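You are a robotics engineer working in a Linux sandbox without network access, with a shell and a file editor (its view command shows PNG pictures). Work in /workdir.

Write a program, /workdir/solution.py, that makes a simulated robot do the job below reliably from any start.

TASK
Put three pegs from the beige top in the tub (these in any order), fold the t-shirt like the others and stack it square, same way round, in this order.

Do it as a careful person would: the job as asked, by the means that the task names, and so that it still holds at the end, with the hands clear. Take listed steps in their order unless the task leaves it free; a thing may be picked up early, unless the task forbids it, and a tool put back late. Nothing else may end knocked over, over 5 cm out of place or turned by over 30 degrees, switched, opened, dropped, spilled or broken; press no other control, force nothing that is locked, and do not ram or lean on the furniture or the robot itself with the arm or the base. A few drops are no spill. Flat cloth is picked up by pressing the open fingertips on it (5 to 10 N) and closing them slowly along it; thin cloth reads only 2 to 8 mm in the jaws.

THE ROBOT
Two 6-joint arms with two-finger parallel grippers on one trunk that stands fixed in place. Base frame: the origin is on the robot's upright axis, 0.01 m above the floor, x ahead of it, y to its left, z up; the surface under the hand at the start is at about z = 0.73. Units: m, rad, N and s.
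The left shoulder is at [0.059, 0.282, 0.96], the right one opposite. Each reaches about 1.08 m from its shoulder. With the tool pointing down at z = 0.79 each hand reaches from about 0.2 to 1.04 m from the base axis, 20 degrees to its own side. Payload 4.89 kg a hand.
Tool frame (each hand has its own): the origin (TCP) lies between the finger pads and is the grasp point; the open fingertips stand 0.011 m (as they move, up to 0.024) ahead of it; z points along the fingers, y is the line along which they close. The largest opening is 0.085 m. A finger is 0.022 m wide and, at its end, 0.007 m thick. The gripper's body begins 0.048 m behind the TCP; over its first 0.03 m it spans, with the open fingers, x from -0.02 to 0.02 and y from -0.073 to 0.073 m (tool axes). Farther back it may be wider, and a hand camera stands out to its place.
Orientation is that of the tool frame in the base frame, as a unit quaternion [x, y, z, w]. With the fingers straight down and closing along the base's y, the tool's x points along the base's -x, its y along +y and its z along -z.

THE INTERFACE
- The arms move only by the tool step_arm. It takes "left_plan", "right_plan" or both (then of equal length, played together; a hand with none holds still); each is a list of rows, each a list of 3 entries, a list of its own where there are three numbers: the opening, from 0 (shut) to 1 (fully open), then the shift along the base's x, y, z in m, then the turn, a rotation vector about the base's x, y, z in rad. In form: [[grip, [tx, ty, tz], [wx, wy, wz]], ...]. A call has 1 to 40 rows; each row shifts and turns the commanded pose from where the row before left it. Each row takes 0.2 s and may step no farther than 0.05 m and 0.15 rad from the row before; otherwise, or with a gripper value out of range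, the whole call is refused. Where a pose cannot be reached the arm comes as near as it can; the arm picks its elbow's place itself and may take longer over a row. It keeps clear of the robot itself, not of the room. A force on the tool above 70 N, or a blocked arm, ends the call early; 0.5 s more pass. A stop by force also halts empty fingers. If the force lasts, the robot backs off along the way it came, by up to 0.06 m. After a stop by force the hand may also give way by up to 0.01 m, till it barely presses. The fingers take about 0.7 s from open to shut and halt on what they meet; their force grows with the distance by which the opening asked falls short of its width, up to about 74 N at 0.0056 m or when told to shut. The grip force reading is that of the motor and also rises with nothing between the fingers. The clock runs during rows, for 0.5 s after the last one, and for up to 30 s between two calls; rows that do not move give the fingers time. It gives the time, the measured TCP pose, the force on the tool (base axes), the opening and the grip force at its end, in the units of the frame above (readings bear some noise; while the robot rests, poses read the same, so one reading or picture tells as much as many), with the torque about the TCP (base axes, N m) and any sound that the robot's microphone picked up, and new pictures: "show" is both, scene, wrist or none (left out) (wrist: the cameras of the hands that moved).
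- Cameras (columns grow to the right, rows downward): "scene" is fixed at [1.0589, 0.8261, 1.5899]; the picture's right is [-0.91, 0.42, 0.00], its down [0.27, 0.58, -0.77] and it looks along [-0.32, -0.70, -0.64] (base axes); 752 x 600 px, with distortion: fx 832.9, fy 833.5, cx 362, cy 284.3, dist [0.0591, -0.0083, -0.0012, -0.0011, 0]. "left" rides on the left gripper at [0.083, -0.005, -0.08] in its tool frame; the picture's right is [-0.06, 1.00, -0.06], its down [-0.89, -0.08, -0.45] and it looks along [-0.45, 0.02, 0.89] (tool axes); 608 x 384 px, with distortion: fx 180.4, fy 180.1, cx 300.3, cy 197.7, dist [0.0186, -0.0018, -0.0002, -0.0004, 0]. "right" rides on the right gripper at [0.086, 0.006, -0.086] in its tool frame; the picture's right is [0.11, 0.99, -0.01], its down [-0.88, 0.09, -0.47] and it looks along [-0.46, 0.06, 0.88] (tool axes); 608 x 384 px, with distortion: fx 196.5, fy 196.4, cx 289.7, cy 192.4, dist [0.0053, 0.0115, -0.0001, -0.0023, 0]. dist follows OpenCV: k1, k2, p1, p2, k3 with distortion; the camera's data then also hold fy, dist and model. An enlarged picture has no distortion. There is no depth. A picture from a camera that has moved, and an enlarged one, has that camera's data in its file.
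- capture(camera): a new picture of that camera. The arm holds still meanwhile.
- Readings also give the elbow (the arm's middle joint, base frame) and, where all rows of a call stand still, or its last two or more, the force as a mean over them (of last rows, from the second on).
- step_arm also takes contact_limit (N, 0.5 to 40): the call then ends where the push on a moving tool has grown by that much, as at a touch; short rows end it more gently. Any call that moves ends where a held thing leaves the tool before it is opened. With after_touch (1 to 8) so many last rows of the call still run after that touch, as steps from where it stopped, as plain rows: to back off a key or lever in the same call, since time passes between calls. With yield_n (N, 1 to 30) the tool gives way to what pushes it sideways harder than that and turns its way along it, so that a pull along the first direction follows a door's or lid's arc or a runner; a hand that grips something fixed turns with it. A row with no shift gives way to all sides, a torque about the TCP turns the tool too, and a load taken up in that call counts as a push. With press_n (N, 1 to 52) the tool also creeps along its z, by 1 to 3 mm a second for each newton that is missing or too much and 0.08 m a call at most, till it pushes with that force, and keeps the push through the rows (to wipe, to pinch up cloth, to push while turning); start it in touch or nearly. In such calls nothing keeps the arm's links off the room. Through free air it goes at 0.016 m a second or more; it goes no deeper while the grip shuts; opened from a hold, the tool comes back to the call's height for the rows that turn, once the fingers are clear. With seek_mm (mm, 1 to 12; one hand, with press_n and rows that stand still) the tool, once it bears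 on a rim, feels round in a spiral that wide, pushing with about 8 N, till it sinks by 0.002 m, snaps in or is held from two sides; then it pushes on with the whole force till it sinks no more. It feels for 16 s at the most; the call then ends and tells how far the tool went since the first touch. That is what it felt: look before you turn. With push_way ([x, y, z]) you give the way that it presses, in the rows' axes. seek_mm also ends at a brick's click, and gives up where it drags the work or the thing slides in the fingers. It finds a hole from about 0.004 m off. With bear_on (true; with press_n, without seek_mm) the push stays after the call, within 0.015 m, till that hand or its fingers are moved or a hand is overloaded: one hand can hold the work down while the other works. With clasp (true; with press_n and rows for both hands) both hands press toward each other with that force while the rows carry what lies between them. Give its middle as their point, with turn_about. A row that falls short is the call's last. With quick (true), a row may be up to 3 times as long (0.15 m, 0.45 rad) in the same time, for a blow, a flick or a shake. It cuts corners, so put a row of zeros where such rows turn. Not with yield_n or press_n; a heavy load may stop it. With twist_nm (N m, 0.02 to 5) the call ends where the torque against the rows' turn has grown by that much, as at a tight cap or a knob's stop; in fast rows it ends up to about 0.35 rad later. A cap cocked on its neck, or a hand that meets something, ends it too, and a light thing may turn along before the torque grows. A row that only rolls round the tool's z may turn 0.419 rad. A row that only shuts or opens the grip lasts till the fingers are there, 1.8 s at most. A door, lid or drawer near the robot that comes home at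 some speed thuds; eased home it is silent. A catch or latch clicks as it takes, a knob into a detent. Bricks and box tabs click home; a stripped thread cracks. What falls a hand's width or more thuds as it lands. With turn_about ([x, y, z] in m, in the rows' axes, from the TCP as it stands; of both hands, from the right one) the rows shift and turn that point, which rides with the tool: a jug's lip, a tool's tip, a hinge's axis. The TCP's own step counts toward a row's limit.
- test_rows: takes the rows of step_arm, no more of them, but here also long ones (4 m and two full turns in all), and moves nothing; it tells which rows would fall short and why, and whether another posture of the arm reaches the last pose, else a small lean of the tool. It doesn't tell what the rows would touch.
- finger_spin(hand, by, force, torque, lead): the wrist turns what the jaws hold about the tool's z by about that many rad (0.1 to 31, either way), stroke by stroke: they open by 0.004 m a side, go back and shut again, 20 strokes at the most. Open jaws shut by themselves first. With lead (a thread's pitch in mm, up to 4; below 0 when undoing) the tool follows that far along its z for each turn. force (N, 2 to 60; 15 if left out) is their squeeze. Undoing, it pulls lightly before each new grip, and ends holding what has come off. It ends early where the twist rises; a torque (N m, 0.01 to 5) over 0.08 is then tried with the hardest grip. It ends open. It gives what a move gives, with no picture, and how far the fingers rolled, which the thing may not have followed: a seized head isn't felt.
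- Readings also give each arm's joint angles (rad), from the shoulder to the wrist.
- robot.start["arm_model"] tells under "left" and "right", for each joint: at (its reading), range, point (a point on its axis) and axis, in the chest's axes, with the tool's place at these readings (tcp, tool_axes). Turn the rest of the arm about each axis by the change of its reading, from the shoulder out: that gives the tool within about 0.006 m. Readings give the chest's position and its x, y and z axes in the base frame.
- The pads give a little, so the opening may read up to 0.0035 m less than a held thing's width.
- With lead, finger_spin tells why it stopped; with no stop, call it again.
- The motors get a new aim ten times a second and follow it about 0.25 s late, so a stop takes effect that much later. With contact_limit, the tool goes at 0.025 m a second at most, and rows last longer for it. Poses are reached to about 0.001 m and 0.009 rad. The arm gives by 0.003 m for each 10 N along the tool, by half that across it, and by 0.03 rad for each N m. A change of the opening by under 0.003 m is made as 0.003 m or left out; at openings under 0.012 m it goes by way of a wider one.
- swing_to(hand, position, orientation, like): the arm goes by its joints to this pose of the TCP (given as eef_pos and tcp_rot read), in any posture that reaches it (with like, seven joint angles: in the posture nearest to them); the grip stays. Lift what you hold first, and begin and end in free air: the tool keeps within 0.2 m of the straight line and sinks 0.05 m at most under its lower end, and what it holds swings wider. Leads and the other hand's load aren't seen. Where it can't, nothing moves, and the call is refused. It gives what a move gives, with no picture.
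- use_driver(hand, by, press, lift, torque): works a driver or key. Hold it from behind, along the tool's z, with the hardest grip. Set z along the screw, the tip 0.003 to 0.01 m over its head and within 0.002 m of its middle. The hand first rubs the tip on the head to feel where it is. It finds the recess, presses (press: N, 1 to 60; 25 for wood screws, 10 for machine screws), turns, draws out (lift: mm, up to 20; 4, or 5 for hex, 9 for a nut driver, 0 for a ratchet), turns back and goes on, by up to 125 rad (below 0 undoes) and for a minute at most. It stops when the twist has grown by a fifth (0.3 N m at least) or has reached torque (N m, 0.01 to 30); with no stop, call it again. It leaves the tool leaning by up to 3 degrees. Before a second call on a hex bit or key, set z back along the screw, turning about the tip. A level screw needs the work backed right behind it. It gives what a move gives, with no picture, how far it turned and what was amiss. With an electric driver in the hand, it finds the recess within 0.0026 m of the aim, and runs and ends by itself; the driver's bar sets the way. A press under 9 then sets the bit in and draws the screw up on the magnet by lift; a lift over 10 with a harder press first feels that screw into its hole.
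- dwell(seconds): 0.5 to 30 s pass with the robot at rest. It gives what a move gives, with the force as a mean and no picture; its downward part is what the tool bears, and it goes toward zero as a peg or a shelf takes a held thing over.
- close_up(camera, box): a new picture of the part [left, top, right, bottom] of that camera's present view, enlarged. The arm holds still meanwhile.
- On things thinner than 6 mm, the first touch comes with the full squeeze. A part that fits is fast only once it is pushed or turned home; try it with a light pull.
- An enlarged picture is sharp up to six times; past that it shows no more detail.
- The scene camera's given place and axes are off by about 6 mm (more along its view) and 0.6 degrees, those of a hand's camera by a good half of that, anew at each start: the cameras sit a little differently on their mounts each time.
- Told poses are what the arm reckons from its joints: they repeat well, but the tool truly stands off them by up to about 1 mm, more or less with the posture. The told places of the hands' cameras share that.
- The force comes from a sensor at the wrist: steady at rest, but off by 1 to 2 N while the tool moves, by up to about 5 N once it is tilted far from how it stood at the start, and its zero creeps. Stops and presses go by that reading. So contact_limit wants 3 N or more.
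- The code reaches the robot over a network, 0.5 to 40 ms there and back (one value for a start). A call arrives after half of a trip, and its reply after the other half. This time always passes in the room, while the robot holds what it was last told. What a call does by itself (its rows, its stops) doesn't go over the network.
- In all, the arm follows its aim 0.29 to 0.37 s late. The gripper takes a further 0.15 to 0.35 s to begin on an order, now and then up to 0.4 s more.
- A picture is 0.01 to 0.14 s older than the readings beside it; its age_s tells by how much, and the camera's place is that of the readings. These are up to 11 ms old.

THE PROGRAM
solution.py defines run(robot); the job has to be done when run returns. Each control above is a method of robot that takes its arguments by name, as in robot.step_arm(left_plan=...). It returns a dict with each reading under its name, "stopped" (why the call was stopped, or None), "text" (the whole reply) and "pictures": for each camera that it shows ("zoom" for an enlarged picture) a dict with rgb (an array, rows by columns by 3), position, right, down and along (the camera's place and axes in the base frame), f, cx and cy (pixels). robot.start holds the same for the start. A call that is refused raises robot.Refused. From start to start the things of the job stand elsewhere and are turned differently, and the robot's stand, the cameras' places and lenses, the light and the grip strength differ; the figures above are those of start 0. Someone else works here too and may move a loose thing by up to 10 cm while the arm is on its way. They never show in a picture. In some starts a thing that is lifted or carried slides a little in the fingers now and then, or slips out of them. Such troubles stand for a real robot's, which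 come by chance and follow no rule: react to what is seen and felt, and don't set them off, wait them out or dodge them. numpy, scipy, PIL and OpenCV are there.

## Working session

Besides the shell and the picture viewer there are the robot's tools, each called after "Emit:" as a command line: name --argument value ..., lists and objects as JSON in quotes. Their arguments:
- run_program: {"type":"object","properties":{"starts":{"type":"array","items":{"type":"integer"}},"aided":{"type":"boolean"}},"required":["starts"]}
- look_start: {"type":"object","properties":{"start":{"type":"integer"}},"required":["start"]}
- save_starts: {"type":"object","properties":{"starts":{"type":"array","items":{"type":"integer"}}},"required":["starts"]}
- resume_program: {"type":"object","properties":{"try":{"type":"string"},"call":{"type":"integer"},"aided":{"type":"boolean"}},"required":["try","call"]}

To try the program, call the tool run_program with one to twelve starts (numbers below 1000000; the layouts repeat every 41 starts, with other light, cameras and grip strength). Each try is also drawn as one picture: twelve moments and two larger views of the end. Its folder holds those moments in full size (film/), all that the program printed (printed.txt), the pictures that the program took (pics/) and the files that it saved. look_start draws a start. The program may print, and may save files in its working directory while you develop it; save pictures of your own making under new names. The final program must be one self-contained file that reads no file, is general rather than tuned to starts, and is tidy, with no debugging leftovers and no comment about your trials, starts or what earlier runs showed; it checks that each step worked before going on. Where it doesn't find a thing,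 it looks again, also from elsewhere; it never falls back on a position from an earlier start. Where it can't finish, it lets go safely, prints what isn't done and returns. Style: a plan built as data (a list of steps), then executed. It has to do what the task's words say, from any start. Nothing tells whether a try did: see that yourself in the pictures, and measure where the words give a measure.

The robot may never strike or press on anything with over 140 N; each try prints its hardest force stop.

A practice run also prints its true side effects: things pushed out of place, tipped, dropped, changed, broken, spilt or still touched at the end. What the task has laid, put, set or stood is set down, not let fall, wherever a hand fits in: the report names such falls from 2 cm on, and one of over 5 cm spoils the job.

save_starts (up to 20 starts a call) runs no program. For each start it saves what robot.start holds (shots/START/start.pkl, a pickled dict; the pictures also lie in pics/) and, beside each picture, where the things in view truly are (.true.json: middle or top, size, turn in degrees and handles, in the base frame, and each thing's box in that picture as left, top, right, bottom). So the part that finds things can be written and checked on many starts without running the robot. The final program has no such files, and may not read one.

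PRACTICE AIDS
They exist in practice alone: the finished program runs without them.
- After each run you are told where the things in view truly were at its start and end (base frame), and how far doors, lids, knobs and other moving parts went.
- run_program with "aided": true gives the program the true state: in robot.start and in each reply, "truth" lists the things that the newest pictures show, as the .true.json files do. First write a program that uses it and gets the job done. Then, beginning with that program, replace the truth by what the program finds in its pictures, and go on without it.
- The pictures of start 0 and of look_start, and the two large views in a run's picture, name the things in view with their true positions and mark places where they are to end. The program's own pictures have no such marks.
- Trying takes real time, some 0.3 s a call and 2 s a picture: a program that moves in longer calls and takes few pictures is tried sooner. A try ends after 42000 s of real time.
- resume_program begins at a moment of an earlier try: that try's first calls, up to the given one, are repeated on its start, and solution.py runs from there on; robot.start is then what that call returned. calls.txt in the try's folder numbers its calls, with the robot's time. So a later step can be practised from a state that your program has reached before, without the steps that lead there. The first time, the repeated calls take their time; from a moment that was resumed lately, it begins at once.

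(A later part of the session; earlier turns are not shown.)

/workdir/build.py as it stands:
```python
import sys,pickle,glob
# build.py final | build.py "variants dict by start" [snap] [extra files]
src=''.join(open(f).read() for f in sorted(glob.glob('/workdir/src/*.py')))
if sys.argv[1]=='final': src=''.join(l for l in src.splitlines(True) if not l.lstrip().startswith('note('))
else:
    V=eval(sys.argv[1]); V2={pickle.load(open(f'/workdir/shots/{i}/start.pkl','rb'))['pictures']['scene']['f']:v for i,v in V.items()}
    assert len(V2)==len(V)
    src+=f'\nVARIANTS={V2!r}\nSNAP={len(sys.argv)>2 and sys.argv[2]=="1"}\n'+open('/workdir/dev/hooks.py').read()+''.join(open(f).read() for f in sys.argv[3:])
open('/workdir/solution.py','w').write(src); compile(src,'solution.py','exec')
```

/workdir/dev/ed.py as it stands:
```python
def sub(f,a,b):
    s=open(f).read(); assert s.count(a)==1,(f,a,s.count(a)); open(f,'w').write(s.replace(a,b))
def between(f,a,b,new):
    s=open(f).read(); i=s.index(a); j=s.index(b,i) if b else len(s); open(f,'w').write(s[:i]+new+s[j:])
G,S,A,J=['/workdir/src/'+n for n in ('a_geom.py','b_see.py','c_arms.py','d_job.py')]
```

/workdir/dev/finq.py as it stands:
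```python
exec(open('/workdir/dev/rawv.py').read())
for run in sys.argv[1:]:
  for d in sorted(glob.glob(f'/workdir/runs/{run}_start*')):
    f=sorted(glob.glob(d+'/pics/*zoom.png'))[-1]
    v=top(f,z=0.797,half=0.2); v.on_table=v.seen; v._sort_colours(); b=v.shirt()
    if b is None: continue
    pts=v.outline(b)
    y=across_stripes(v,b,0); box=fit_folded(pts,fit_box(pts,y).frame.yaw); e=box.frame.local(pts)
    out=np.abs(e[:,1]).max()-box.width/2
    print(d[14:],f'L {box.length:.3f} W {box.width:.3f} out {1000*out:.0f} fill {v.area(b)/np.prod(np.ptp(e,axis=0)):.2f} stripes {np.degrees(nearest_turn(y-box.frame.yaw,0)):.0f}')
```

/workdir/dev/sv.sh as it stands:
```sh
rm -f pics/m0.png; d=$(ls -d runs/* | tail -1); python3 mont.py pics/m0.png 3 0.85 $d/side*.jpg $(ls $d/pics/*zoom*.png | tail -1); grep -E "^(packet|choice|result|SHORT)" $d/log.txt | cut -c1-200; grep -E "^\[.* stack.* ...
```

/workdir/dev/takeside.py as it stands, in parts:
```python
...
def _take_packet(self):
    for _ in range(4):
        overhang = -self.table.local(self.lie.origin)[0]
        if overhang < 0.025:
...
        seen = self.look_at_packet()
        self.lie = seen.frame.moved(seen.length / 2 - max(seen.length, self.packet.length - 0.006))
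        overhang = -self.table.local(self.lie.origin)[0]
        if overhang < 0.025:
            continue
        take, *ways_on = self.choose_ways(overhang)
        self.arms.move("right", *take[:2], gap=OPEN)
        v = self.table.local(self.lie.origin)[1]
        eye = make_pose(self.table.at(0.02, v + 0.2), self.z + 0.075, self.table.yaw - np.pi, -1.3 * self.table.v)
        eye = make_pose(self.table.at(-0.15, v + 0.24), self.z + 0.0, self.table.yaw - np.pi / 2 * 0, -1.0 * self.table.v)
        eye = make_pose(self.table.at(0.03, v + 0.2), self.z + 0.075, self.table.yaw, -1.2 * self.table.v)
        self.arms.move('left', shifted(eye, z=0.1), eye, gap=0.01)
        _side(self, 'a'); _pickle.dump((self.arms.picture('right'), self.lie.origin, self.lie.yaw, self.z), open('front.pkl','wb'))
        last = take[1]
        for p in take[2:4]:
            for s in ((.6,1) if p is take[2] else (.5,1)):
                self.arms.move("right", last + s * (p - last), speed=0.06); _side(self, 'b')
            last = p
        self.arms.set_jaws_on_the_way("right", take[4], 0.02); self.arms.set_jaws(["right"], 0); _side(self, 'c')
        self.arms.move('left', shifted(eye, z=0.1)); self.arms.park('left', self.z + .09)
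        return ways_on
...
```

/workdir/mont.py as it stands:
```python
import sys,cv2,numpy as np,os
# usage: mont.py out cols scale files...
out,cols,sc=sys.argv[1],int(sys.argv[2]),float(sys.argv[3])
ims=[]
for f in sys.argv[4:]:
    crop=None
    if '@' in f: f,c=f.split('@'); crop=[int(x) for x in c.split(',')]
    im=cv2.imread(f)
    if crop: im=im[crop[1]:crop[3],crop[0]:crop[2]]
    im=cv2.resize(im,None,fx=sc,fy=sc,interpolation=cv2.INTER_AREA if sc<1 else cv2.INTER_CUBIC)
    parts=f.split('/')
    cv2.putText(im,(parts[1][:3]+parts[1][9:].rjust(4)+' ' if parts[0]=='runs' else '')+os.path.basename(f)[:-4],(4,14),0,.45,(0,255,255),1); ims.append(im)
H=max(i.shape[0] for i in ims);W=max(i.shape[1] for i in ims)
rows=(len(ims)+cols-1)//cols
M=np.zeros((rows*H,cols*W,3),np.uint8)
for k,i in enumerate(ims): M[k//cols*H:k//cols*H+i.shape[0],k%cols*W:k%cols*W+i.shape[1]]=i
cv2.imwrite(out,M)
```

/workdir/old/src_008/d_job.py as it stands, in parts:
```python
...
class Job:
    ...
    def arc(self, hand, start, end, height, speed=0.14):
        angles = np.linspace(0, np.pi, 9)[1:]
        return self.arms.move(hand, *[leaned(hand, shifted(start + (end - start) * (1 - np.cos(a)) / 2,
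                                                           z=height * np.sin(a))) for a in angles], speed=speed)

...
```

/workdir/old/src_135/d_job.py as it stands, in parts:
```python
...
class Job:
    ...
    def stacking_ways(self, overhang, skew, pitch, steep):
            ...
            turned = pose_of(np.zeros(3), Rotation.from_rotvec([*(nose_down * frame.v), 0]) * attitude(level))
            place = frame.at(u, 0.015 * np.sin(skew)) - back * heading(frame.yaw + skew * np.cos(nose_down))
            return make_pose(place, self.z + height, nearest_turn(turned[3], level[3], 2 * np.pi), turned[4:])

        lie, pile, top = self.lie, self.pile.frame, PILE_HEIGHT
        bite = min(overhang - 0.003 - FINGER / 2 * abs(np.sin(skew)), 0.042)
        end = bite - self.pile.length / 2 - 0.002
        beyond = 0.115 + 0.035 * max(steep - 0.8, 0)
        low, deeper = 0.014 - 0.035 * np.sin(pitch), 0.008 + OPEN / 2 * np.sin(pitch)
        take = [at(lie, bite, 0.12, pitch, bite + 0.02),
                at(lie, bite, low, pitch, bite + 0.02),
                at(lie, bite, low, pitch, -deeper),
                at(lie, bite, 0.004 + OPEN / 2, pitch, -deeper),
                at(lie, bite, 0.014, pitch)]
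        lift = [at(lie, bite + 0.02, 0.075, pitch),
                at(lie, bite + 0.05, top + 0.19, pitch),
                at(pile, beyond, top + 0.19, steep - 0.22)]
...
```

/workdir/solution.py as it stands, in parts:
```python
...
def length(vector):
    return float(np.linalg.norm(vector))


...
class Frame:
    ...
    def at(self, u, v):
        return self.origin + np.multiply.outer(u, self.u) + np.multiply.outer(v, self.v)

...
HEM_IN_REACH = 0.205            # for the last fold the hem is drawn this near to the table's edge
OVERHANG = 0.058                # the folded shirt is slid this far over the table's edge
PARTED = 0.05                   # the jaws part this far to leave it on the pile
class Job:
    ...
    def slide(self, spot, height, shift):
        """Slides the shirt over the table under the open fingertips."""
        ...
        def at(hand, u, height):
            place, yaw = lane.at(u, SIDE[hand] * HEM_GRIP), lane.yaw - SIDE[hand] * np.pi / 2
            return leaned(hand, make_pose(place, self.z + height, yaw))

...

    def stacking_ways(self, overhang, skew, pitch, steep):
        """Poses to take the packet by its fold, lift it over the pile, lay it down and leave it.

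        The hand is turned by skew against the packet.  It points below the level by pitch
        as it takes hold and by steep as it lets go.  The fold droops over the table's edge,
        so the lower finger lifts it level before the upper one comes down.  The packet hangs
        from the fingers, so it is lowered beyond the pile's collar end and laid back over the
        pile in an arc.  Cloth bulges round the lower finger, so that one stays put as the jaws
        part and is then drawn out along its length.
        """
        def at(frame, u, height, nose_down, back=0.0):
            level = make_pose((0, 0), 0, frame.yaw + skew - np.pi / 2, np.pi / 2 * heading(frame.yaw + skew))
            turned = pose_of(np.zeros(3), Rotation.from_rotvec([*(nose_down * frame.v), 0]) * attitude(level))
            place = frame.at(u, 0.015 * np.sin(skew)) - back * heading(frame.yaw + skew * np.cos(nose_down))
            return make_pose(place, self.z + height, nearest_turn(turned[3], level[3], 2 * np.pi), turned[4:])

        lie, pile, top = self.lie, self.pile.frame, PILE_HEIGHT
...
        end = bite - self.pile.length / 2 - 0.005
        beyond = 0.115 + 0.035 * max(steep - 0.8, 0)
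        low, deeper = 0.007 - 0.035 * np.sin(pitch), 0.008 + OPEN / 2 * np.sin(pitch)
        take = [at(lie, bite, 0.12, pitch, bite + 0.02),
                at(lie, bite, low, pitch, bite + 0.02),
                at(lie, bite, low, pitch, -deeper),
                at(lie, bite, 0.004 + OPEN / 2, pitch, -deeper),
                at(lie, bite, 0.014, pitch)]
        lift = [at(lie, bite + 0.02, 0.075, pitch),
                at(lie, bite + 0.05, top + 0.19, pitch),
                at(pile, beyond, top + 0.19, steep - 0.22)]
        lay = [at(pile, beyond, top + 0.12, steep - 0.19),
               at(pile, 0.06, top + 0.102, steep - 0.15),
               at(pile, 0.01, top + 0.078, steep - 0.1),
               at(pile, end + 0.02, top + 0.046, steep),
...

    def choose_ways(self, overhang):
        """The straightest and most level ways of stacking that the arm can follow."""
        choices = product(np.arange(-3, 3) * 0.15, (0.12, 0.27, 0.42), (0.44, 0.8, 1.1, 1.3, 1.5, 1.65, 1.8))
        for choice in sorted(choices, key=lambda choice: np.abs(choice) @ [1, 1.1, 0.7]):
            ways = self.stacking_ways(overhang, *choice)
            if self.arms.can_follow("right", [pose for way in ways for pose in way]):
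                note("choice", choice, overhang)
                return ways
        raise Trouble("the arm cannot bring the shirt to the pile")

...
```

View /workdir/pics/m0.png

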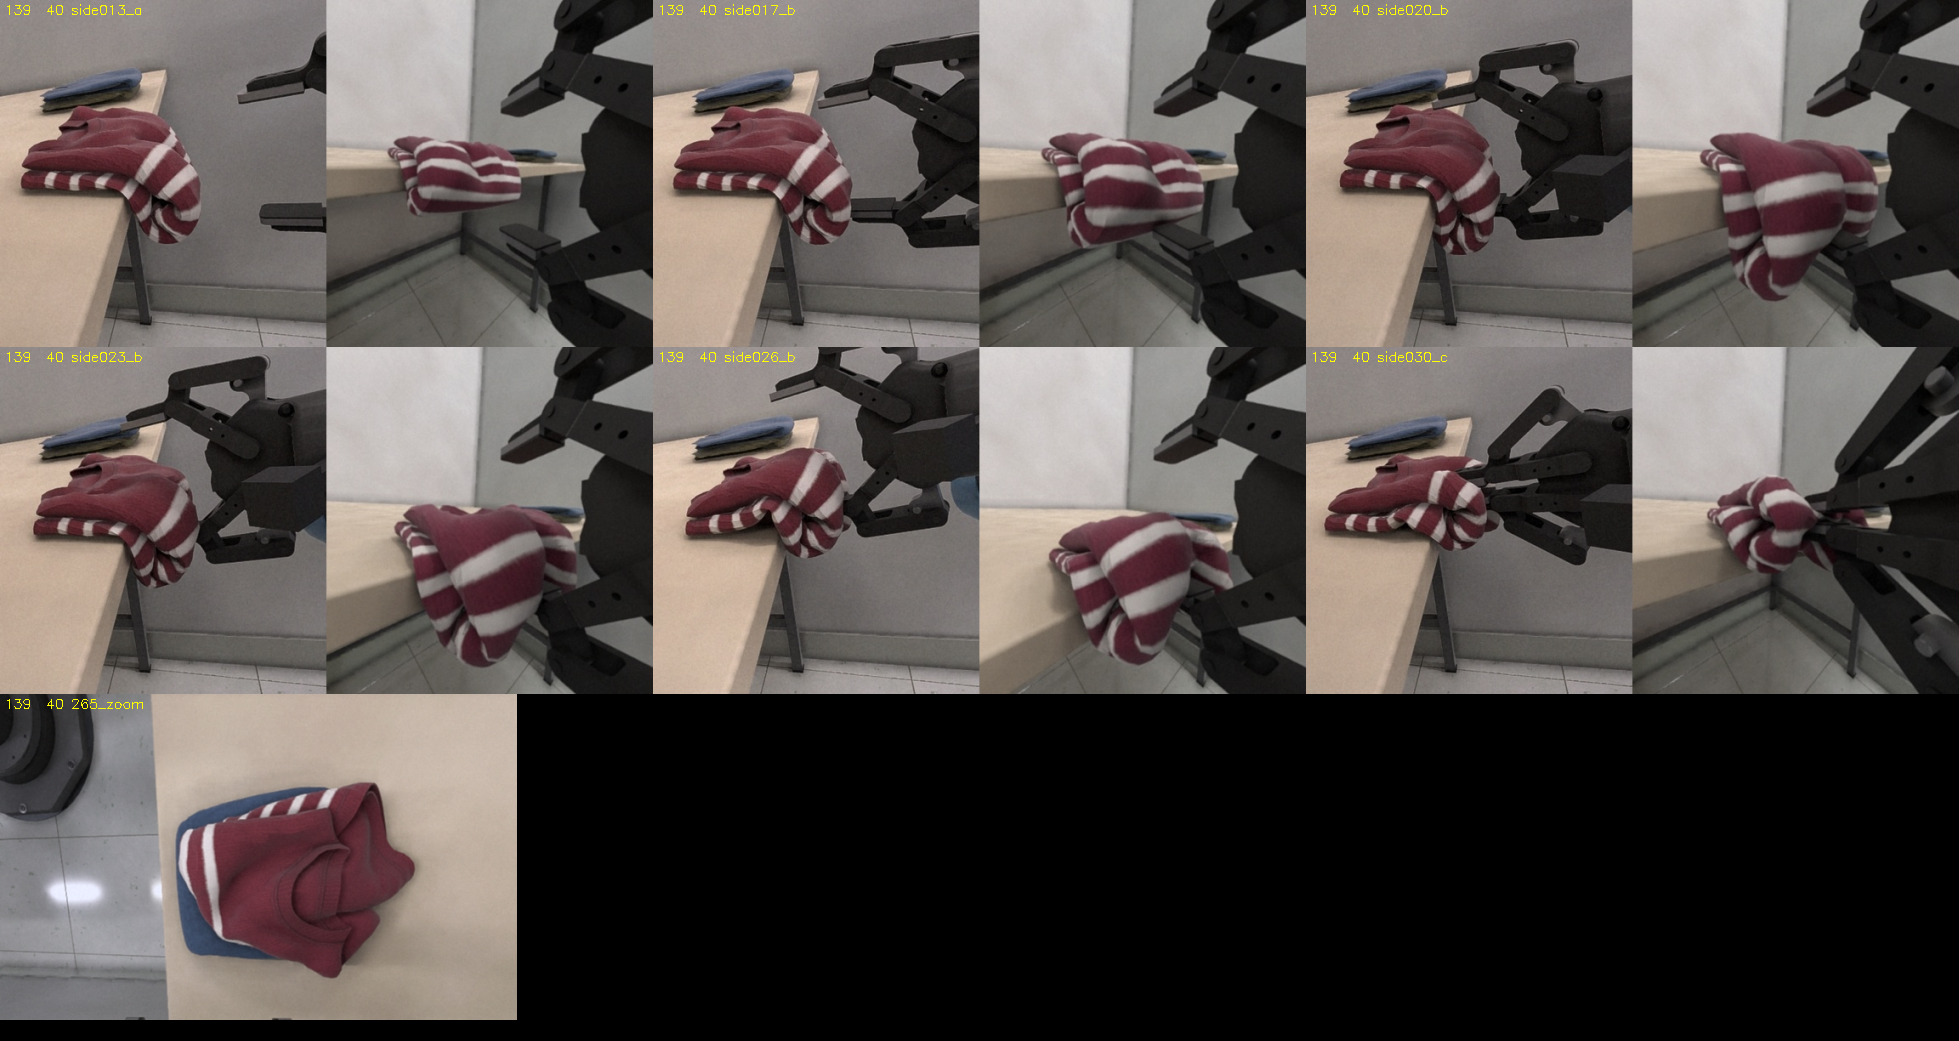

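```bash
cd /workdir && python3 - <<'E'
exec(open('dev/ed.py').read())
sub(J,'OVERHANG = 0.058 ','OVERHANG = 0.055 ')
sub(J,'def stacking_ways(self, overhang, skew, pitch, steep):','def stacking_ways(self, overhang, droop, skew, pitch, steep):')
sub(J,'low, deeper = 0.007 - 0.035','low, deeper = 0.014 - 0.035')
sub(J,'''                at(lie, bite, low, pitch, bite + 0.02),
                at(lie, bite, low, pitch, -deeper),
''','''                at(lie, bite, low - droop, pitch, bite + 0.02),
                at(lie, bite, low - droop, pitch, 0.018 - deeper),
                at(lie, bite, low - droop / 2, pitch, -deeper),
''')
sub(J,'def choose_ways(self, overhang):','def choose_ways(self, overhang, droop):')
sub(J,'self.stacking_ways(overhang, *choice)','self.stacking_ways(overhang, droop, *choice)')
for f in (J,'dev/takeside.py'):
    i='            ' if f==J else '        '
    sub(f,'take, *ways_on = self.choose_ways(overhang)','droop = np.clip(1.6 * (self.packet.length - seen.length), 0, 0.028)\n'+i+'take, *ways_on = self.choose_ways(overhang, droop)')
    sub(f,'take[2:4]','take[2:-1]'); sub(f,'take[4]','take[-1]')
sub('dev/takeside.py','((.6,1) if p is take[2] else (.5,1))','((.5,1) if p is take[4] else (1,))')
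E
X=dev/takeside.py python3 rs.py 138 stack "{}" 0; echo "OVERHANG=0.058" >> solution.py
```

```text
138_start1050 165; 138_start106 173; 138_start1066 186; 138_start1069 185; 138_start1070 179; 138_start1071 177; 138_start1074 192; 138_start1076 153; 138_start152 186; 138_start40 185; 138_start42 195; 138_start75 196; 
```

Emit:
resume_program --try "138_start40" --call 185

```text
start 40: the simulator could not run this start; take another
```

```bash
cd /workdir && sed -i 's/tail -9/tail -6 | head -2/' dev/sv.sh; bash dev/sv.sh
```

```text
packet ((0.1473), (0.1431)) [-0.0448  0.0494] -0.2833
choice ((0.0), 0.12, 0.44) 0.0537
[19] stack t=395.4 w=52 | r [0.6306, -0.0944, 0.7364] F[0.8, 0.5, 1.9] g0.0847 0.0 
[22] stack t=396.7 w=60 | r [0.6302, -0.094, 0.7611] F[1.3, 0.6, 1.6] g0.0847 0.1 
```

View /workdir/pics/m0.png

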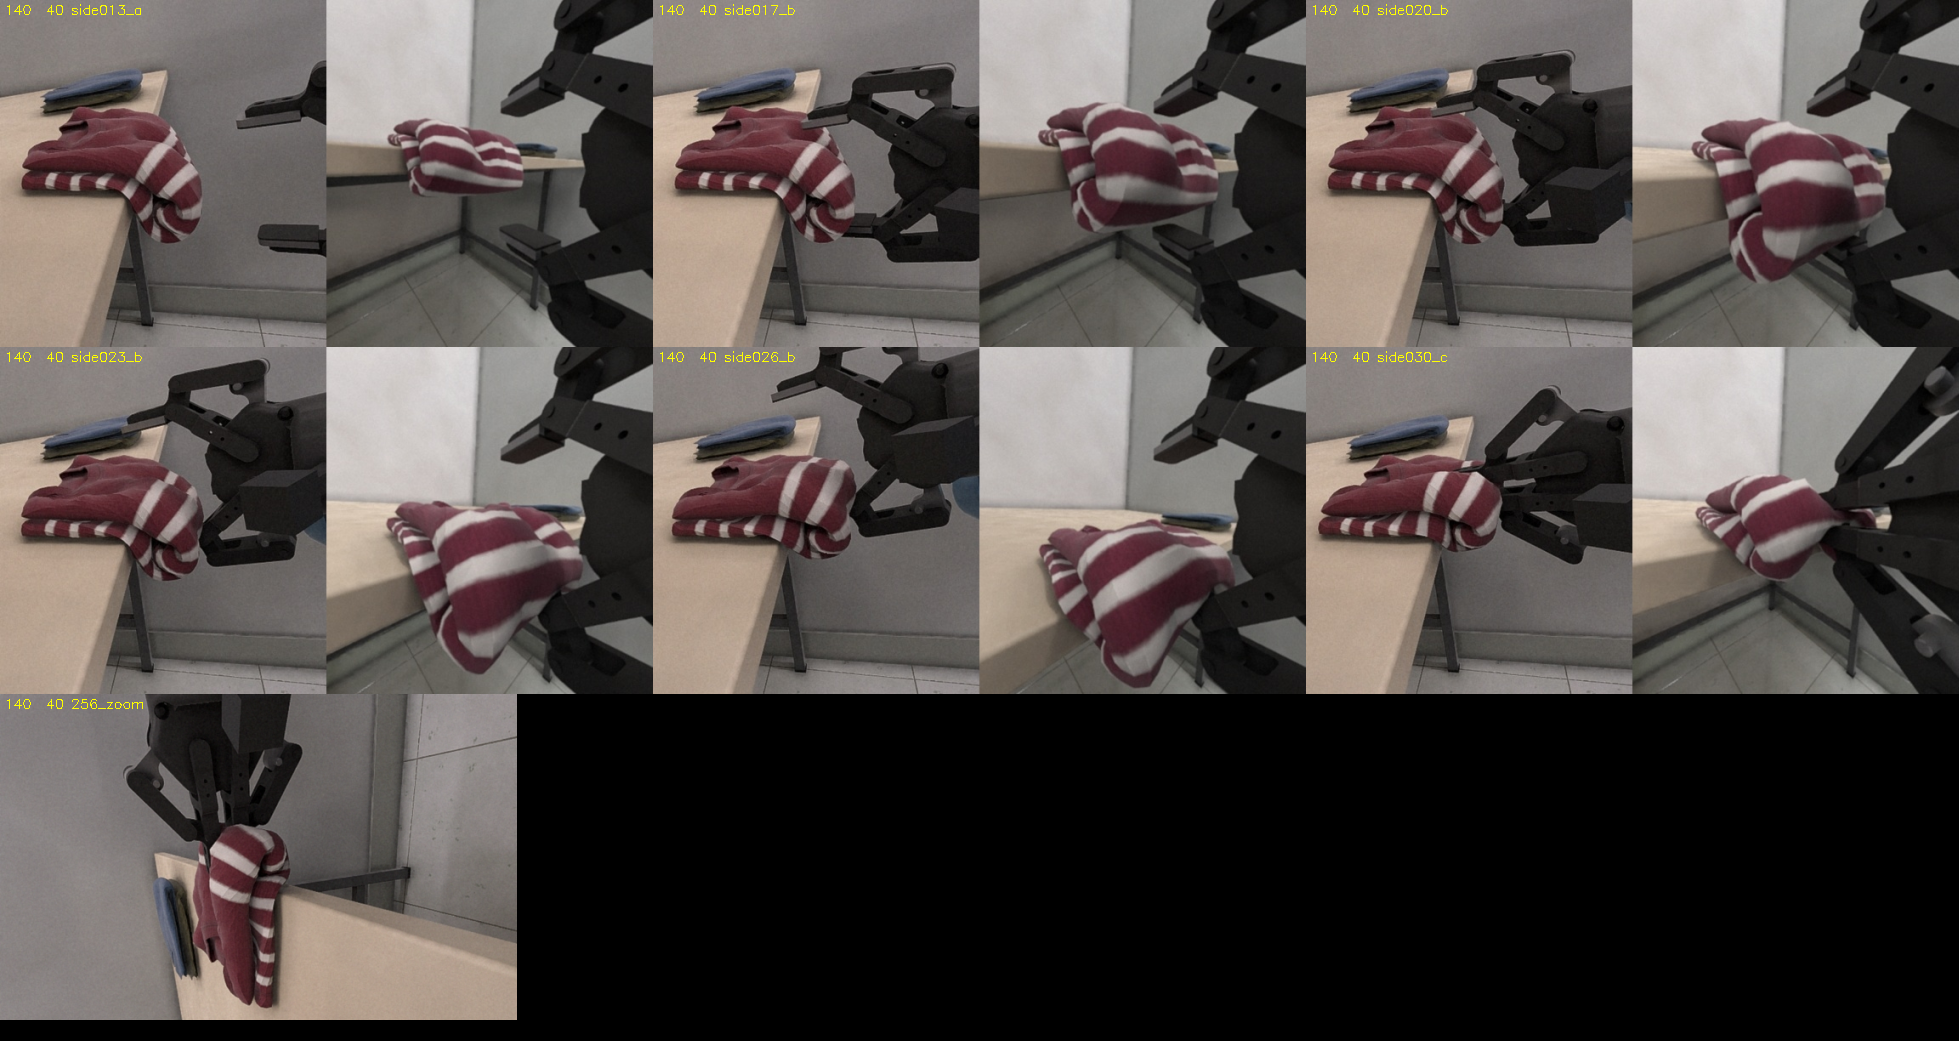

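```bash
cd /workdir && tail -3 runs/140_start40/log.txt | cut -c1-220; cat runs/140_start40/printed.txt | tail -5; df -h /workdir /tmp | cat; free -g | head -2; du -sh runs; python3 rs.py 138 stack "{}" 0; echo "OVERHANG=0.058" >> solution.py
```

```text
[32] stack t=403.4 w=110 | l [0.6689, 0.1399, 0.9204] F[-0.1, -0.4, -2.2] g0.0101 0.1 
[33] stack t=407.1 w=146 | l [0.4993, 0.4597, 1.0823] F[-0.3, 0.5, -0.1] g0.0101 0.1 
[34] stack t=412.4 w=201 | r [0.8589, -0.4267, 0.9679] F[2.1, 0.9, 0.1] g0.0066 29.3 
Filesystem      Size  Used Avail Use% Mounted on
/dev/vda        252G  9.2G   72G  12% /
/dev/vda        252G  9.2G   72G  12% /
               total        used        free      shared  buff/cache   available
Mem:               3           0           3           0           0           3
7.4G	runs
138_start1050 165; 138_start106 173; 138_start1066 186; 138_start1069 185; 138_start1070 179; 138_start1071 177; 138_start1074 192; 138_start1076 153; 138_start152 186; 138_start40 185; 138_start42 195; 138_start75 196; 
```

Emit:
resume_program --try "138_start40" --call 185

```text
start 40: the program ran to its end; ended at 419 s after 21 calls; force stops 0; side effects: none; picture: runs/141_start40/film.png
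truly, at the start (base frame, m): peg middle [0.724, 0.136, 0.741], turned -97.0 degrees; shirt tub top [0.874, 0.165, 0.74], turned -81.0 degrees; peg middle [0.772, 0.195, 0.741], turned -72.0 degrees; peg middle [0.778, 0.091, 0.741], turned -119.0 degrees; striped t-shirt middle [0.866, -0.133, 0.739], its own corners (two of the hem, then the upper outer ends) [[0.667, -0.027, 0.738], [0.782, -0.135, 0.751], [0.974, -0.335, 0.739], [0.925, 0.08, 0.738]], the middle of its top edge [1.023, -0.119, 0.738], 97% lying open; folded blue t-shirt middle [0.768, -0.435, 0.765]; folded green t-shirt middle [0.775, -0.44, 0.746]
truly, at the end (base frame, m): peg middle [0.9, 0.167, 0.745], turned -81.0 degrees; shirt tub top [0.876, 0.165, 0.74], turned -81.0 degrees; peg middle [0.879, 0.164, 0.745], turned -81.0 degrees; peg middle [0.856, 0.161, 0.745], turned -82.0 degrees; striped t-shirt middle [0.758, -0.438, 0.794], its own corners (two of the hem, then the upper outer ends) [[0.813, -0.418, 0.802], [0.844, -0.439, 0.79], [0.763, -0.488, 0.788], [0.763, -0.47, 0.808]], the middle of its top edge [0.835, -0.43, 0.794], 23% lying open; folded blue t-shirt middle [0.768, -0.435, 0.765]; folded green t-shirt middle [0.775, -0.44, 0.746]
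The shirt is stacked, its edges within 6 mm of the pile's.
```

```bash
cd /workdir; ls runs | tail -3; diff -r old/src_131 src; grep -E "^(packet|choice|result|SHORT)" runs/141_start40/log.txt | cut -c1-200; rm -f pics/m0.png; cp $(ls runs/141_start40/pics/*zoom.png | tail -1) pics/m0.png
```

```text
139_start40
140_start40
141_start40
diff -r old/src_131/d_job.py src/d_job.py
14c14
< OVERHANG = 0.046                # the folded shirt is slid this far over the table's edge
---
> OVERHANG = 0.055                # the folded shirt is slid this far over the table's edge
538c538
<         Stiff cloth lies longer, trails farther and springs ahead as it is let go, so it is laid short.
---
>         Ripples shorten the lower half and fall out when it hangs, so they are allowed for.
547,551c547,552
<         spare = np.clip(self.packet.length - 2 * self.pile.length - 0.014, 0, 0.007)
<         hem = hem.moved(min(trail, -0.006 - spare), aside, aside / 0.2)
<         self.carry_shoulders(grips, hem, [(-0.122, 0.123, -0.1), (-0.06, 0.087, -0.3),
<                                           (-0.021, 0.054, -0.4), (-0.012, 0.035, -0.4)])
<         self.let_go(HANDS, 0.05 * hem.u, 0.016, gap=0.025)
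---
>         ripples = np.clip(2 * self.pile.length + 0.017 - self.packet.length, -0.004, 0.011)
>         hem = hem.moved(0.75 * (trail + ripples), aside, aside / 0.2)
>         note("offset", 0.75 * (trail + ripples) - trail)
>         self.carry_shoulders(grips, hem, [(-0.125, 0.123, -0.1), (-0.065, 0.087, -0.3),
>                                           (-0.026, 0.054, -0.4), (-0.017, 0.035, -0.4)])
>         self.let_go(HANDS, 0.03 * hem.u, 0.04, gap=0.03)
581c582
<     def stacking_ways(self, overhang, skew, pitch, steep):
---
>     def stacking_ways(self, overhang, droop, skew, pitch, steep):
598,599c599,600
<         bite = min(overhang - 0.003 - FINGER / 2 * abs(np.sin(skew)), 0.042)
<         end = bite - self.pile.length / 2 - 0.002
---
>         bite = min(overhang - 0.003 - FINGER / 2 * abs(np.sin(skew)), 0.05)
>         end = bite - self.pile.length / 2 - 0.005
603,604c604,606
<                 at(lie, bite, low, pitch, bite + 0.02),
<                 at(lie, bite, low, pitch, -deeper),
---
>                 at(lie, bite, low - droop, pitch, bite + 0.02),
>                 at(lie, bite, low - droop, pitch, 0.018 - deeper),
>                 at(lie, bite, low - droop / 2, pitch, -deeper),
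622c624
<     def choose_ways(self, overhang):
---
>     def choose_ways(self, overhang, droop):
626c628
<             ways = self.stacking_ways(overhang, *choice)
---
>             ways = self.stacking_ways(overhang, droop, *choice)
637c639
<                 self.slide(self.lie.at(0.08, 0), 0.045, (overhang - OVERHANG) * self.lie.u)
---
>                 self.slide(self.lie.at(0.09, 0), 0.045, (overhang - OVERHANG) * self.lie.u)
643c645,646
<             take, *ways_on = self.choose_ways(overhang)
---
>             droop = np.clip(1.6 * (self.packet.length - seen.length), 0, 0.028)
>             take, *ways_on = self.choose_ways(overhang, droop)
645,646c648,649
<             self.arms.move("right", *take[2:4], speed=0.06)
<             self.arms.set_jaws_on_the_way("right", take[4], 0.02)
---
>             self.arms.move("right", *take[2:-1], speed=0.06)
>             self.arms.set_jaws_on_the_way("right", take[-1], 0.02)
packet ((0.1480), (0.1426)) [-0.0456  0.0508] -0.2989
choice ((0.0), 0.12, 0.44) 0.0537
result [0.179 0.138] [ 6.  4. -0.  0.] -0.06 pile [0.167 0.15 ]
```

View /workdir/pics/m0.png

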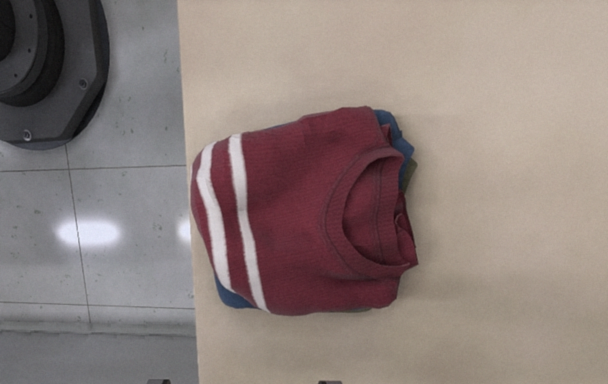

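```bash
cd /workdir && python3 - <<'E'
exec(open('dev/ed.py').read())
sub(J,'self.slide(self.lie.at(0.09, 0), 0.045,','self.slide(self.lie.at(0.077, 0), 0.045,')
sub(J,'''        as it takes hold and by steep as it lets go.  The fold droops over the table's edge,
        so the lower finger lifts it level before the upper one comes down.  The packet hangs
        from the fingers, so it is lowered beyond the pile's collar end and laid back over the
        pile in an arc.  Cloth bulges round the lower finger, so that one stays put as the jaws
        part and is then drawn out along its length.
''','''        as it takes hold and by steep as it lets go.  The fold hangs over the table's edge, so
        the lower finger dips under it by droop and lifts it level before the upper one comes
        down.  The packet hangs from the fingers, so it is lowered beyond the pile's collar end
        and laid back over the pile in an arc.  Cloth bulges round the lower finger, so that one
        stays put as the jaws part and is then drawn out along its length.
''')
E
python3 build.py final; cp solution.py old/final_142.py; rm -rf old/src_142; cp -r src old/src_142; md5sum solution.py; wc -l solution.py; grep -nE "note\(|open\(|pickle|imwrite|truth" solution.py; awk 'length>110' solution.py; python3 -m pyflakes solution.py 2>&1 | head
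```

```text
05ac9a4bfce64ef1e3e0cf11f3e93d87  solution.py
1422 solution.py
python3.13: No module named pyflakes
```

Emit:
run_program --starts '[1078,1079,1080,1081,1082,1083,1084,1085,1086,1087,1088,1089]'

```text
start 1078: the program ran to its end; ended at 387 s after 196 calls; force stops 0; side effects: none; picture: runs/142_start1078/film.png
truly, at the start (base frame, m): peg middle [0.766, 0.044, 0.743], turned -117.0 degrees; shirt tub top [0.885, 0.097, 0.742], turned -99.0 degrees; peg middle [0.7, 0.09, 0.743], turned -59.0 degrees; peg middle [0.784, 0.133, 0.743], turned -73.0 degrees; striped t-shirt middle [0.836, -0.2, 0.74], its own corners (two of the hem, then the upper outer ends) [[0.653, -0.065, 0.74], [0.654, -0.335, 0.743], [0.924, -0.409, 0.741], [0.923, 0.009, 0.741]], the middle of its top edge [0.997, -0.2, 0.74], 100% lying open; tub middle [0.885, 0.097, 0.753], turned -99.0 degrees
truly, at the end (base frame, m): peg middle [0.91, 0.091, 0.747], turned -99.0 degrees; shirt tub top [0.885, 0.097, 0.742], turned -99.0 degrees; peg middle [0.888, 0.095, 0.747], turned -100.0 degrees; peg middle [0.865, 0.098, 0.747], turned -100.0 degrees; striped t-shirt middle [0.801, -0.549, 0.792], its own corners (two of the hem, then the upper outer ends) [[0.89, -0.501, 0.796], [0.891, -0.553, 0.793], [0.819, -0.521, 0.783], [0.813, -0.597, 0.791]], the middle of its top edge [0.878, -0.543, 0.799], 26% lying open
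The shirt is stacked, its edges within 6 mm of the pile's.

start 1079: the program ran to its end; ended at 328 s after 171 calls; force stops 0; side effects: none; picture: runs/142_start1079/film.png
truly, at the start (base frame, m): peg middle [0.743, 0.136, 0.742], turned -85.0 degrees; shirt tub top [0.875, 0.042, 0.741], turned -90.0 degrees; peg middle [0.761, -0.017, 0.742], turned -129.0 degrees; peg middle [0.786, 0.084, 0.742], turned -75.0 degrees; striped t-shirt middle [0.818, -0.247, 0.741], its own corners (two of the hem, then the upper outer ends) [[0.645, -0.099, 0.739], [0.632, -0.368, 0.741], [0.899, -0.454, 0.74], [0.893, -0.163, 0.758]], the middle of its top edge [0.978, -0.248, 0.739], 98% lying open; folded blue t-shirt middle [0.707, -0.494, 0.767]; folded green t-shirt middle [0.713, -0.501, 0.747]
truly, at the end (base frame, m): peg middle [0.898, 0.043, 0.746], turned -90.0 degrees; shirt tub top [0.875, 0.042, 0.741], turned -90.0 degrees; peg middle [0.878, 0.041, 0.746], turned -90.0 degrees; peg middle [0.854, 0.042, 0.746], turned -90.0 degrees; striped t-shirt middle [0.69, -0.49, 0.796], its own corners (two of the hem, then the upper outer ends) [[0.771, -0.49, 0.796], [0.763, -0.521, 0.794], [0.715, -0.485, 0.787], [0.698, -0.531, 0.805]], the middle of its top edge [0.774, -0.496, 0.799], 26% lying open; folded blue t-shirt middle [0.707, -0.494, 0.766]; folded green t-shirt middle [0.713, -0.501, 0.747]
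The shirt is stacked, its edges within 8 mm of the pile's.

start 1080: the program ran to its end; ended at 365 s after 193 calls; force stops 0; side effects: none; picture: runs/142_start1080/film.png
truly, at the start (base frame, m): peg middle [0.746, 0.271, 0.744], turned -87.0 degrees; shirt tub top [0.857, 0.244, 0.743], turned -67.0 degrees; peg middle [0.664, 0.209, 0.744], turned -84.0 degrees; peg middle [0.75, 0.185, 0.744], turned -122.0 degrees; striped t-shirt middle [0.865, -0.064, 0.742], its own corners (two of the hem, then the upper outer ends) [[0.666, 0.045, 0.741], [0.709, -0.221, 0.742], [0.99, -0.247, 0.741], [0.891, 0.014, 0.763]], the middle of its top edge [1.022, -0.029, 0.74], 97% lying open
truly, at the end (base frame, m): peg middle [0.883, 0.254, 0.747], turned -67.0 degrees; shirt tub top [0.857, 0.244, 0.743], turned -67.0 degrees; peg middle [0.864, 0.245, 0.747], turned -68.0 degrees; peg middle [0.839, 0.234, 0.747], turned -67.0 degrees; striped t-shirt middle [0.877, -0.409, 0.796], its own corners (two of the hem, then the upper outer ends) [[0.944, -0.348, 0.796], [0.95, -0.398, 0.791], [0.891, -0.362, 0.799], [0.892, -0.442, 0.798]], the middle of its top edge [0.952, -0.377, 0.793], 24% lying open
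The shirt is stacked, its edges within 5 mm of the pile's.

start 1081: the program ran to its end; ended at 448 s after 204 calls; force stops 0; side effects: none; picture: runs/142_start1081/film.png
truly, at the start (base frame, m): peg middle [0.676, 0.074, 0.74], turned -80.0 degrees; shirt tub top [0.874, 0.161, 0.74], turned -72.0 degrees; peg middle [0.761, 0.203, 0.74], turned -92.0 degrees; peg middle [0.735, 0.033, 0.74], turned -111.0 degrees; striped t-shirt middle [0.846, -0.144, 0.739], its own corners (two of the hem, then the upper outer ends) [[0.659, -0.019, 0.737], [0.682, -0.287, 0.74], [0.959, -0.336, 0.738], [0.83, -0.074, 0.749]], the middle of its top edge [1.009, -0.121, 0.737], 95% lying open; folded blue t-shirt middle [0.867, -0.493, 0.765]; tub middle [0.874, 0.161, 0.75], turned -72.0 degrees; folded green t-shirt middle [0.874, -0.489, 0.745]
truly, at the end (base frame, m): peg middle [0.899, 0.167, 0.744], turned -72.0 degrees; shirt tub top [0.874, 0.161, 0.739], turned -72.0 degrees; peg middle [0.879, 0.16, 0.744], turned -73.0 degrees; peg middle [0.855, 0.155, 0.744], turned -72.0 degrees; striped t-shirt middle [0.86, -0.503, 0.789], its own corners (two of the hem, then the upper outer ends) [[0.866, -0.433, 0.787], [0.902, -0.453, 0.785], [0.91, -0.494, 0.787], [0.885, -0.508, 0.794]], the middle of its top edge [0.887, -0.424, 0.776], 26% lying open
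The shirt is stacked, its edges within 8 mm of the pile's.

start 1082: the program ran to its end; ended at 397 s after 192 calls; force stops 0; side effects: none; picture: runs/142_start1082/film.png
truly, at the start (base frame, m): peg middle [0.752, 0.281, 0.753], turned -72.0 degrees; shirt tub top [0.862, 0.243, 0.752], turned -76.0 degrees; peg middle [0.721, 0.102, 0.753], turned -88.0 degrees; peg middle [0.705, 0.239, 0.753], turned -77.0 degrees; striped t-shirt middle [0.866, -0.06, 0.751], its own corners (two of the hem, then the upper outer ends) [[0.664, 0.039, 0.749], [0.712, -0.226, 0.751], [0.937, -0.198, 0.781], [0.917, 0.16, 0.75]], the middle of its top edge [1.025, -0.034, 0.749], 100% lying open; tub middle [0.862, 0.243, 0.763], turned -76.0 degrees
truly, at the end (base frame, m): peg middle [0.886, 0.246, 0.757], turned -76.0 degrees; shirt tub top [0.862, 0.243, 0.752], turned -76.0 degrees; peg middle [0.867, 0.242, 0.757], turned -75.0 degrees; peg middle [0.843, 0.237, 0.757], turned -76.0 degrees; striped t-shirt middle [0.835, -0.408, 0.8], its own corners (two of the hem, then the upper outer ends) [[0.86, -0.328, 0.8], [0.88, -0.36, 0.799], [0.87, -0.406, 0.794], [0.873, -0.419, 0.802]], the middle of its top edge [0.867, -0.327, 0.811], 26% lying open
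The shirt is stacked, its edges within 5 mm of the pile's.

start 1083: the program ran to its end; ended at 375 s after 190 calls; force stops 0; side effects: none; picture: runs/142_start1083/film.png
truly, at the start (base frame, m): peg middle [0.692, 0.046, 0.749], turned -64.0 degrees; shirt tub top [0.888, 0.16, 0.748], turned -97.0 degrees; peg middle [0.762, 0.155, 0.749], turned -92.0 degrees; peg middle [0.796, 0.067, 0.749], turned -92.0 degrees; striped t-shirt middle [0.875, -0.132, 0.747], its own corners (two of the hem, then the upper outer ends) [[0.682, -0.02, 0.746], [0.71, -0.287, 0.748], [0.926, -0.225, 0.769], [0.944, 0.081, 0.747]], the middle of its top edge [1.035, -0.121, 0.745], 100% lying open; tub middle [0.888, 0.16, 0.76], turned -97.0 degrees
truly, at the end (base frame, m): peg middle [0.917, 0.155, 0.753], turned -97.0 degrees; shirt tub top [0.89, 0.16, 0.748], turned -97.0 degrees; peg middle [0.896, 0.157, 0.753], turned -97.0 degrees; peg middle [0.87, 0.161, 0.753], turned -97.0 degrees; striped t-shirt middle [0.892, -0.448, 0.8], its own corners (two of the hem, then the upper outer ends) [[0.984, -0.484, 0.794], [0.92, -0.493, 0.797], [0.942, -0.444, 0.799], [0.862, -0.478, 0.802]], the middle of its top edge [0.95, -0.508, 0.786], 25% lying open
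The shirt is stacked, its edges within 6 mm of the pile's.

start 1084: the program ran to its end; ended at 401 s after 197 calls; force stops 0; side effects: none; picture: runs/142_start1084/film.png
truly, at the start (base frame, m): peg middle [0.774, -0.021, 0.745], turned -108.0 degrees; shirt tub top [0.886, 0.055, 0.745], turned -101.0 degrees; peg middle [0.786, 0.127, 0.745], turned -103.0 degrees; peg middle [0.72, -0.012, 0.745], turned -88.0 degrees; striped t-shirt middle [0.826, -0.226, 0.744], its own corners (two of the hem, then the upper outer ends) [[0.651, -0.094, 0.742], [0.646, -0.362, 0.743], [0.818, -0.316, 0.759], [0.923, -0.025, 0.743]], the middle of its top edge [0.988, -0.237, 0.743], 95% lying open
truly, at the end (base frame, m): peg middle [0.911, 0.049, 0.749], turned -101.0 degrees; shirt tub top [0.886, 0.055, 0.745], turned -101.0 degrees; peg middle [0.889, 0.05, 0.749], turned -101.0 degrees; peg middle [0.865, 0.054, 0.749], turned -101.0 degrees; striped t-shirt middle [0.841, -0.591, 0.794], its own corners (two of the hem, then the upper outer ends) [[0.887, -0.681, 0.793], [0.886, -0.672, 0.775], [0.797, -0.69, 0.758], [0.805, -0.58, 0.797]], the middle of its top edge [0.853, -0.662, 0.802], 25% lying open
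Stopped: the shirt does not lie square on the pile. Not done: make sure that it lies square.

start 1085: the program ran to its end; ended at 343 s after 181 calls; force stops 0; side effects: none; picture: runs/142_start1085/film.png
truly, at the start (base frame, m): peg middle [0.704, 0.102, 0.739], turned -94.0 degrees; shirt tub top [0.892, 0.085, 0.737], turned -111.0 degrees; peg middle [0.755, 0.018, 0.739], turned -101.0 degrees; peg middle [0.783, 0.165, 0.739], turned -97.0 degrees; striped t-shirt middle [0.838, -0.217, 0.736], its own corners (two of the hem, then the upper outer ends) [[0.658, -0.079, 0.736], [0.653, -0.348, 0.738], [0.922, -0.427, 0.737], [0.929, -0.009, 0.737]], the middle of its top edge [0.998, -0.219, 0.735], 100% lying open; tub middle [0.892, 0.085, 0.748], turned -111.0 degrees
truly, at the end (base frame, m): peg middle [0.917, 0.082, 0.742], turned -112.0 degrees; shirt tub top [0.892, 0.086, 0.737], turned -111.0 degrees; peg middle [0.897, 0.086, 0.742], turned -111.0 degrees; peg middle [0.875, 0.095, 0.742], turned -111.0 degrees; striped t-shirt middle [0.802, -0.58, 0.789], its own corners (two of the hem, then the upper outer ends) [[0.912, -0.533, 0.776], [0.873, -0.608, 0.783], [0.825, -0.576, 0.777], [0.804, -0.621, 0.791]], the middle of its top edge [0.886, -0.579, 0.787], 27% lying open
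The shirt is stacked, its edges within 15 mm of the pile's.

start 1086: the program ran to its end; ended at 380 s after 182 calls; force stops 0; side effects: none; picture: runs/142_start1086/film.png
truly, at the start (base frame, m): peg middle [0.749, 0.03, 0.744], turned -83.0 degrees; shirt tub top [0.885, 0.038, 0.743], turned -108.0 degrees; peg middle [0.77, -0.079, 0.744], turned -114.0 degrees; peg middle [0.805, 0.114, 0.744], turned -71.0 degrees; striped t-shirt middle [0.844, -0.256, 0.742], its own corners (two of the hem, then the upper outer ends) [[0.67, -0.114, 0.741], [0.659, -0.383, 0.743], [0.93, -0.458, 0.741], [0.951, -0.069, 0.74]], the middle of its top edge [0.996, -0.247, 0.74], 100% lying open; folded blue t-shirt middle [0.685, -0.574, 0.768]; folded green t-shirt middle [0.687, -0.582, 0.748]
truly, at the end (base frame, m): peg middle [0.908, 0.031, 0.748], turned -109.0 degrees; shirt tub top [0.885, 0.038, 0.743], turned -108.0 degrees; peg middle [0.888, 0.038, 0.748], turned -108.0 degrees; peg middle [0.866, 0.045, 0.748], turned -109.0 degrees; striped t-shirt middle [0.677, -0.57, 0.791], its own corners (two of the hem, then the upper outer ends) [[0.759, -0.584, 0.795], [0.732, -0.623, 0.79], [0.712, -0.546, 0.788], [0.672, -0.615, 0.79]], the middle of its top edge [0.747, -0.616, 0.793], 27% lying open; folded blue t-shirt middle [0.685, -0.574, 0.767]; folded green t-shirt middle [0.687, -0.582, 0.748]
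The shirt is stacked, its edges within 4 mm of the pile's.

start 1087: the program ran to its end; ended at 356 s after 187 calls; force stops 0; side effects: none; picture: runs/142_start1087/film.png
truly, at the start (base frame, m): peg middle [0.754, -0.01, 0.737], turned -71.0 degrees; shirt tub top [0.897, -0.066, 0.736], turned -110.0 degrees; peg middle [0.725, -0.164, 0.737], turned -140.0 degrees; peg middle [0.81, -0.021, 0.737], turned -101.0 degrees; striped t-shirt middle [0.806, -0.36, 0.735], its own corners (two of the hem, then the upper outer ends) [[0.649, -0.198, 0.735], [0.605, -0.463, 0.737], [0.859, -0.581, 0.736], [0.927, -0.168, 0.736]], the middle of its top edge [0.965, -0.386, 0.734], 100% lying open; folded blue t-shirt middle [0.675, -0.68, 0.762]; folded green t-shirt middle [0.675, -0.689, 0.742]
truly, at the end (base frame, m): peg middle [0.922, -0.074, 0.741], turned -110.0 degrees; shirt tub top [0.897, -0.066, 0.736], turned -110.0 degrees; peg middle [0.903, -0.062, 0.741], turned -109.0 degrees; peg middle [0.879, -0.058, 0.741], turned -109.0 degrees; striped t-shirt middle [0.668, -0.673, 0.789], its own corners (two of the hem, then the upper outer ends) [[0.742, -0.706, 0.779], [0.7, -0.749, 0.781], [0.678, -0.668, 0.776], [0.645, -0.698, 0.793]], the middle of its top edge [0.719, -0.741, 0.776], 24% lying open
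The shirt is stacked, its edges within 6 mm of the pile's.

start 1088: the program ran to its end; ended at 456 s after 219 calls; force stops 0; side effects: none; picture: runs/142_start1088/film.png
truly, at the start (base frame, m): peg middle [0.812, -0.012, 0.744], turned -78.0 degrees; shirt tub top [0.881, -0.084, 0.744], turned -106.0 degrees; peg middle [0.809, -0.176, 0.744], turned -121.0 degrees; peg middle [0.777, -0.147, 0.744], turned -106.0 degrees; striped t-shirt middle [0.816, -0.361, 0.742], its own corners (two of the hem, then the upper outer ends) [[0.649, -0.205, 0.742], [0.765, -0.377, 0.758], [0.867, -0.583, 0.742], [0.928, -0.17, 0.742]], the middle of its top edge [0.97, -0.387, 0.741], 97% lying open; folded blue t-shirt middle [0.747, -0.686, 0.768]; folded green t-shirt middle [0.747, -0.694, 0.749]
truly, at the end (base frame, m): peg middle [0.907, -0.089, 0.749], turned -106.0 degrees; shirt tub top [0.882, -0.084, 0.744], turned -106.0 degrees; peg middle [0.887, -0.085, 0.749], turned -105.0 degrees; peg middle [0.862, -0.076, 0.749], turned -106.0 degrees; striped t-shirt middle [0.746, -0.685, 0.794], its own corners (two of the hem, then the upper outer ends) [[0.836, -0.734, 0.791], [0.778, -0.768, 0.787], [0.768, -0.693, 0.792], [0.704, -0.713, 0.794]], the middle of its top edge [0.8, -0.743, 0.802], 25% lying open
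The shirt is stacked, its edges within 12 mm of the pile's.

start 1089: the program ran to its end; ended at 386 s after 187 calls; force stops 0; side effects: none; picture: runs/142_start1089/film.png
truly, at the start (base frame, m): peg middle [0.774, 0.077, 0.74], turned -90.0 degrees; shirt tub top [0.852, 0.157, 0.74], turned -82.0 degrees; peg middle [0.697, 0.192, 0.74], turned -114.0 degrees; peg middle [0.746, 0.216, 0.74], turned -69.0 degrees; striped t-shirt middle [0.844, -0.14, 0.738], its own corners (two of the hem, then the upper outer ends) [[0.652, -0.034, 0.747], [0.678, -0.292, 0.737], [0.954, -0.338, 0.739], [0.906, 0.077, 0.737]], the middle of its top edge [1.004, -0.122, 0.737], 100% lying open; folded blue t-shirt middle [0.751, -0.401, 0.765]; folded green t-shirt middle [0.758, -0.406, 0.745]
truly, at the end (base frame, m): peg middle [0.878, 0.16, 0.745], turned -82.0 degrees; shirt tub top [0.852, 0.157, 0.74], turned -82.0 degrees; peg middle [0.856, 0.157, 0.745], turned -82.0 degrees; peg middle [0.833, 0.153, 0.745], turned -82.0 degrees; striped t-shirt middle [0.733, -0.403, 0.789], its own corners (two of the hem, then the upper outer ends) [[0.797, -0.375, 0.793], [0.808, -0.42, 0.788], [0.777, -0.444, 0.783], [0.748, -0.436, 0.792]], the middle of its top edge [0.816, -0.373, 0.791], 27% lying open; folded blue t-shirt middle [0.751, -0.401, 0.764]; folded green t-shirt middle [0.758, -0.406, 0.745]
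The shirt is stacked, its edges within 8 mm of the pile's.
```

```bash
cd /workdir; md5sum solution.py; rm -f pics/m0.png; python3 dev/trio.py 3 142; python3 dev/finq.py 142
```

```text
05ac9a4bfce64ef1e3e0cf11f3e93d87  solution.py
142_start1078 L 0.171 W 0.142 out 3 fill 0.89 stripes 2
142_start1079 L 0.168 W 0.153 out 4 fill 0.87 stripes 4
142_start1080 L 0.167 W 0.143 out 8 fill 0.85 stripes 4
142_start1081 L 0.176 W 0.147 out 2 fill 0.88 stripes 3
142_start1082 L 0.170 W 0.151 out 2 fill 0.91 stripes 0
142_start1083 L 0.175 W 0.150 out 3 fill 0.87 stripes 6
142_start1084 L 0.190 W 0.131 out 13 fill 0.71 stripes 23
142_start1085 L 0.187 W 0.145 out 5 fill 0.80 stripes 3
142_start1086 L 0.166 W 0.150 out 3 fill 0.89 stripes 1
142_start1087 L 0.156 W 0.137 out 3 fill 0.88 stripes -0
142_start1088 L 0.172 W 0.141 out 4 fill 0.86 stripes 6
142_start1089 L 0.168 W 0.152 out 3 fill 0.88 stripes 4
```

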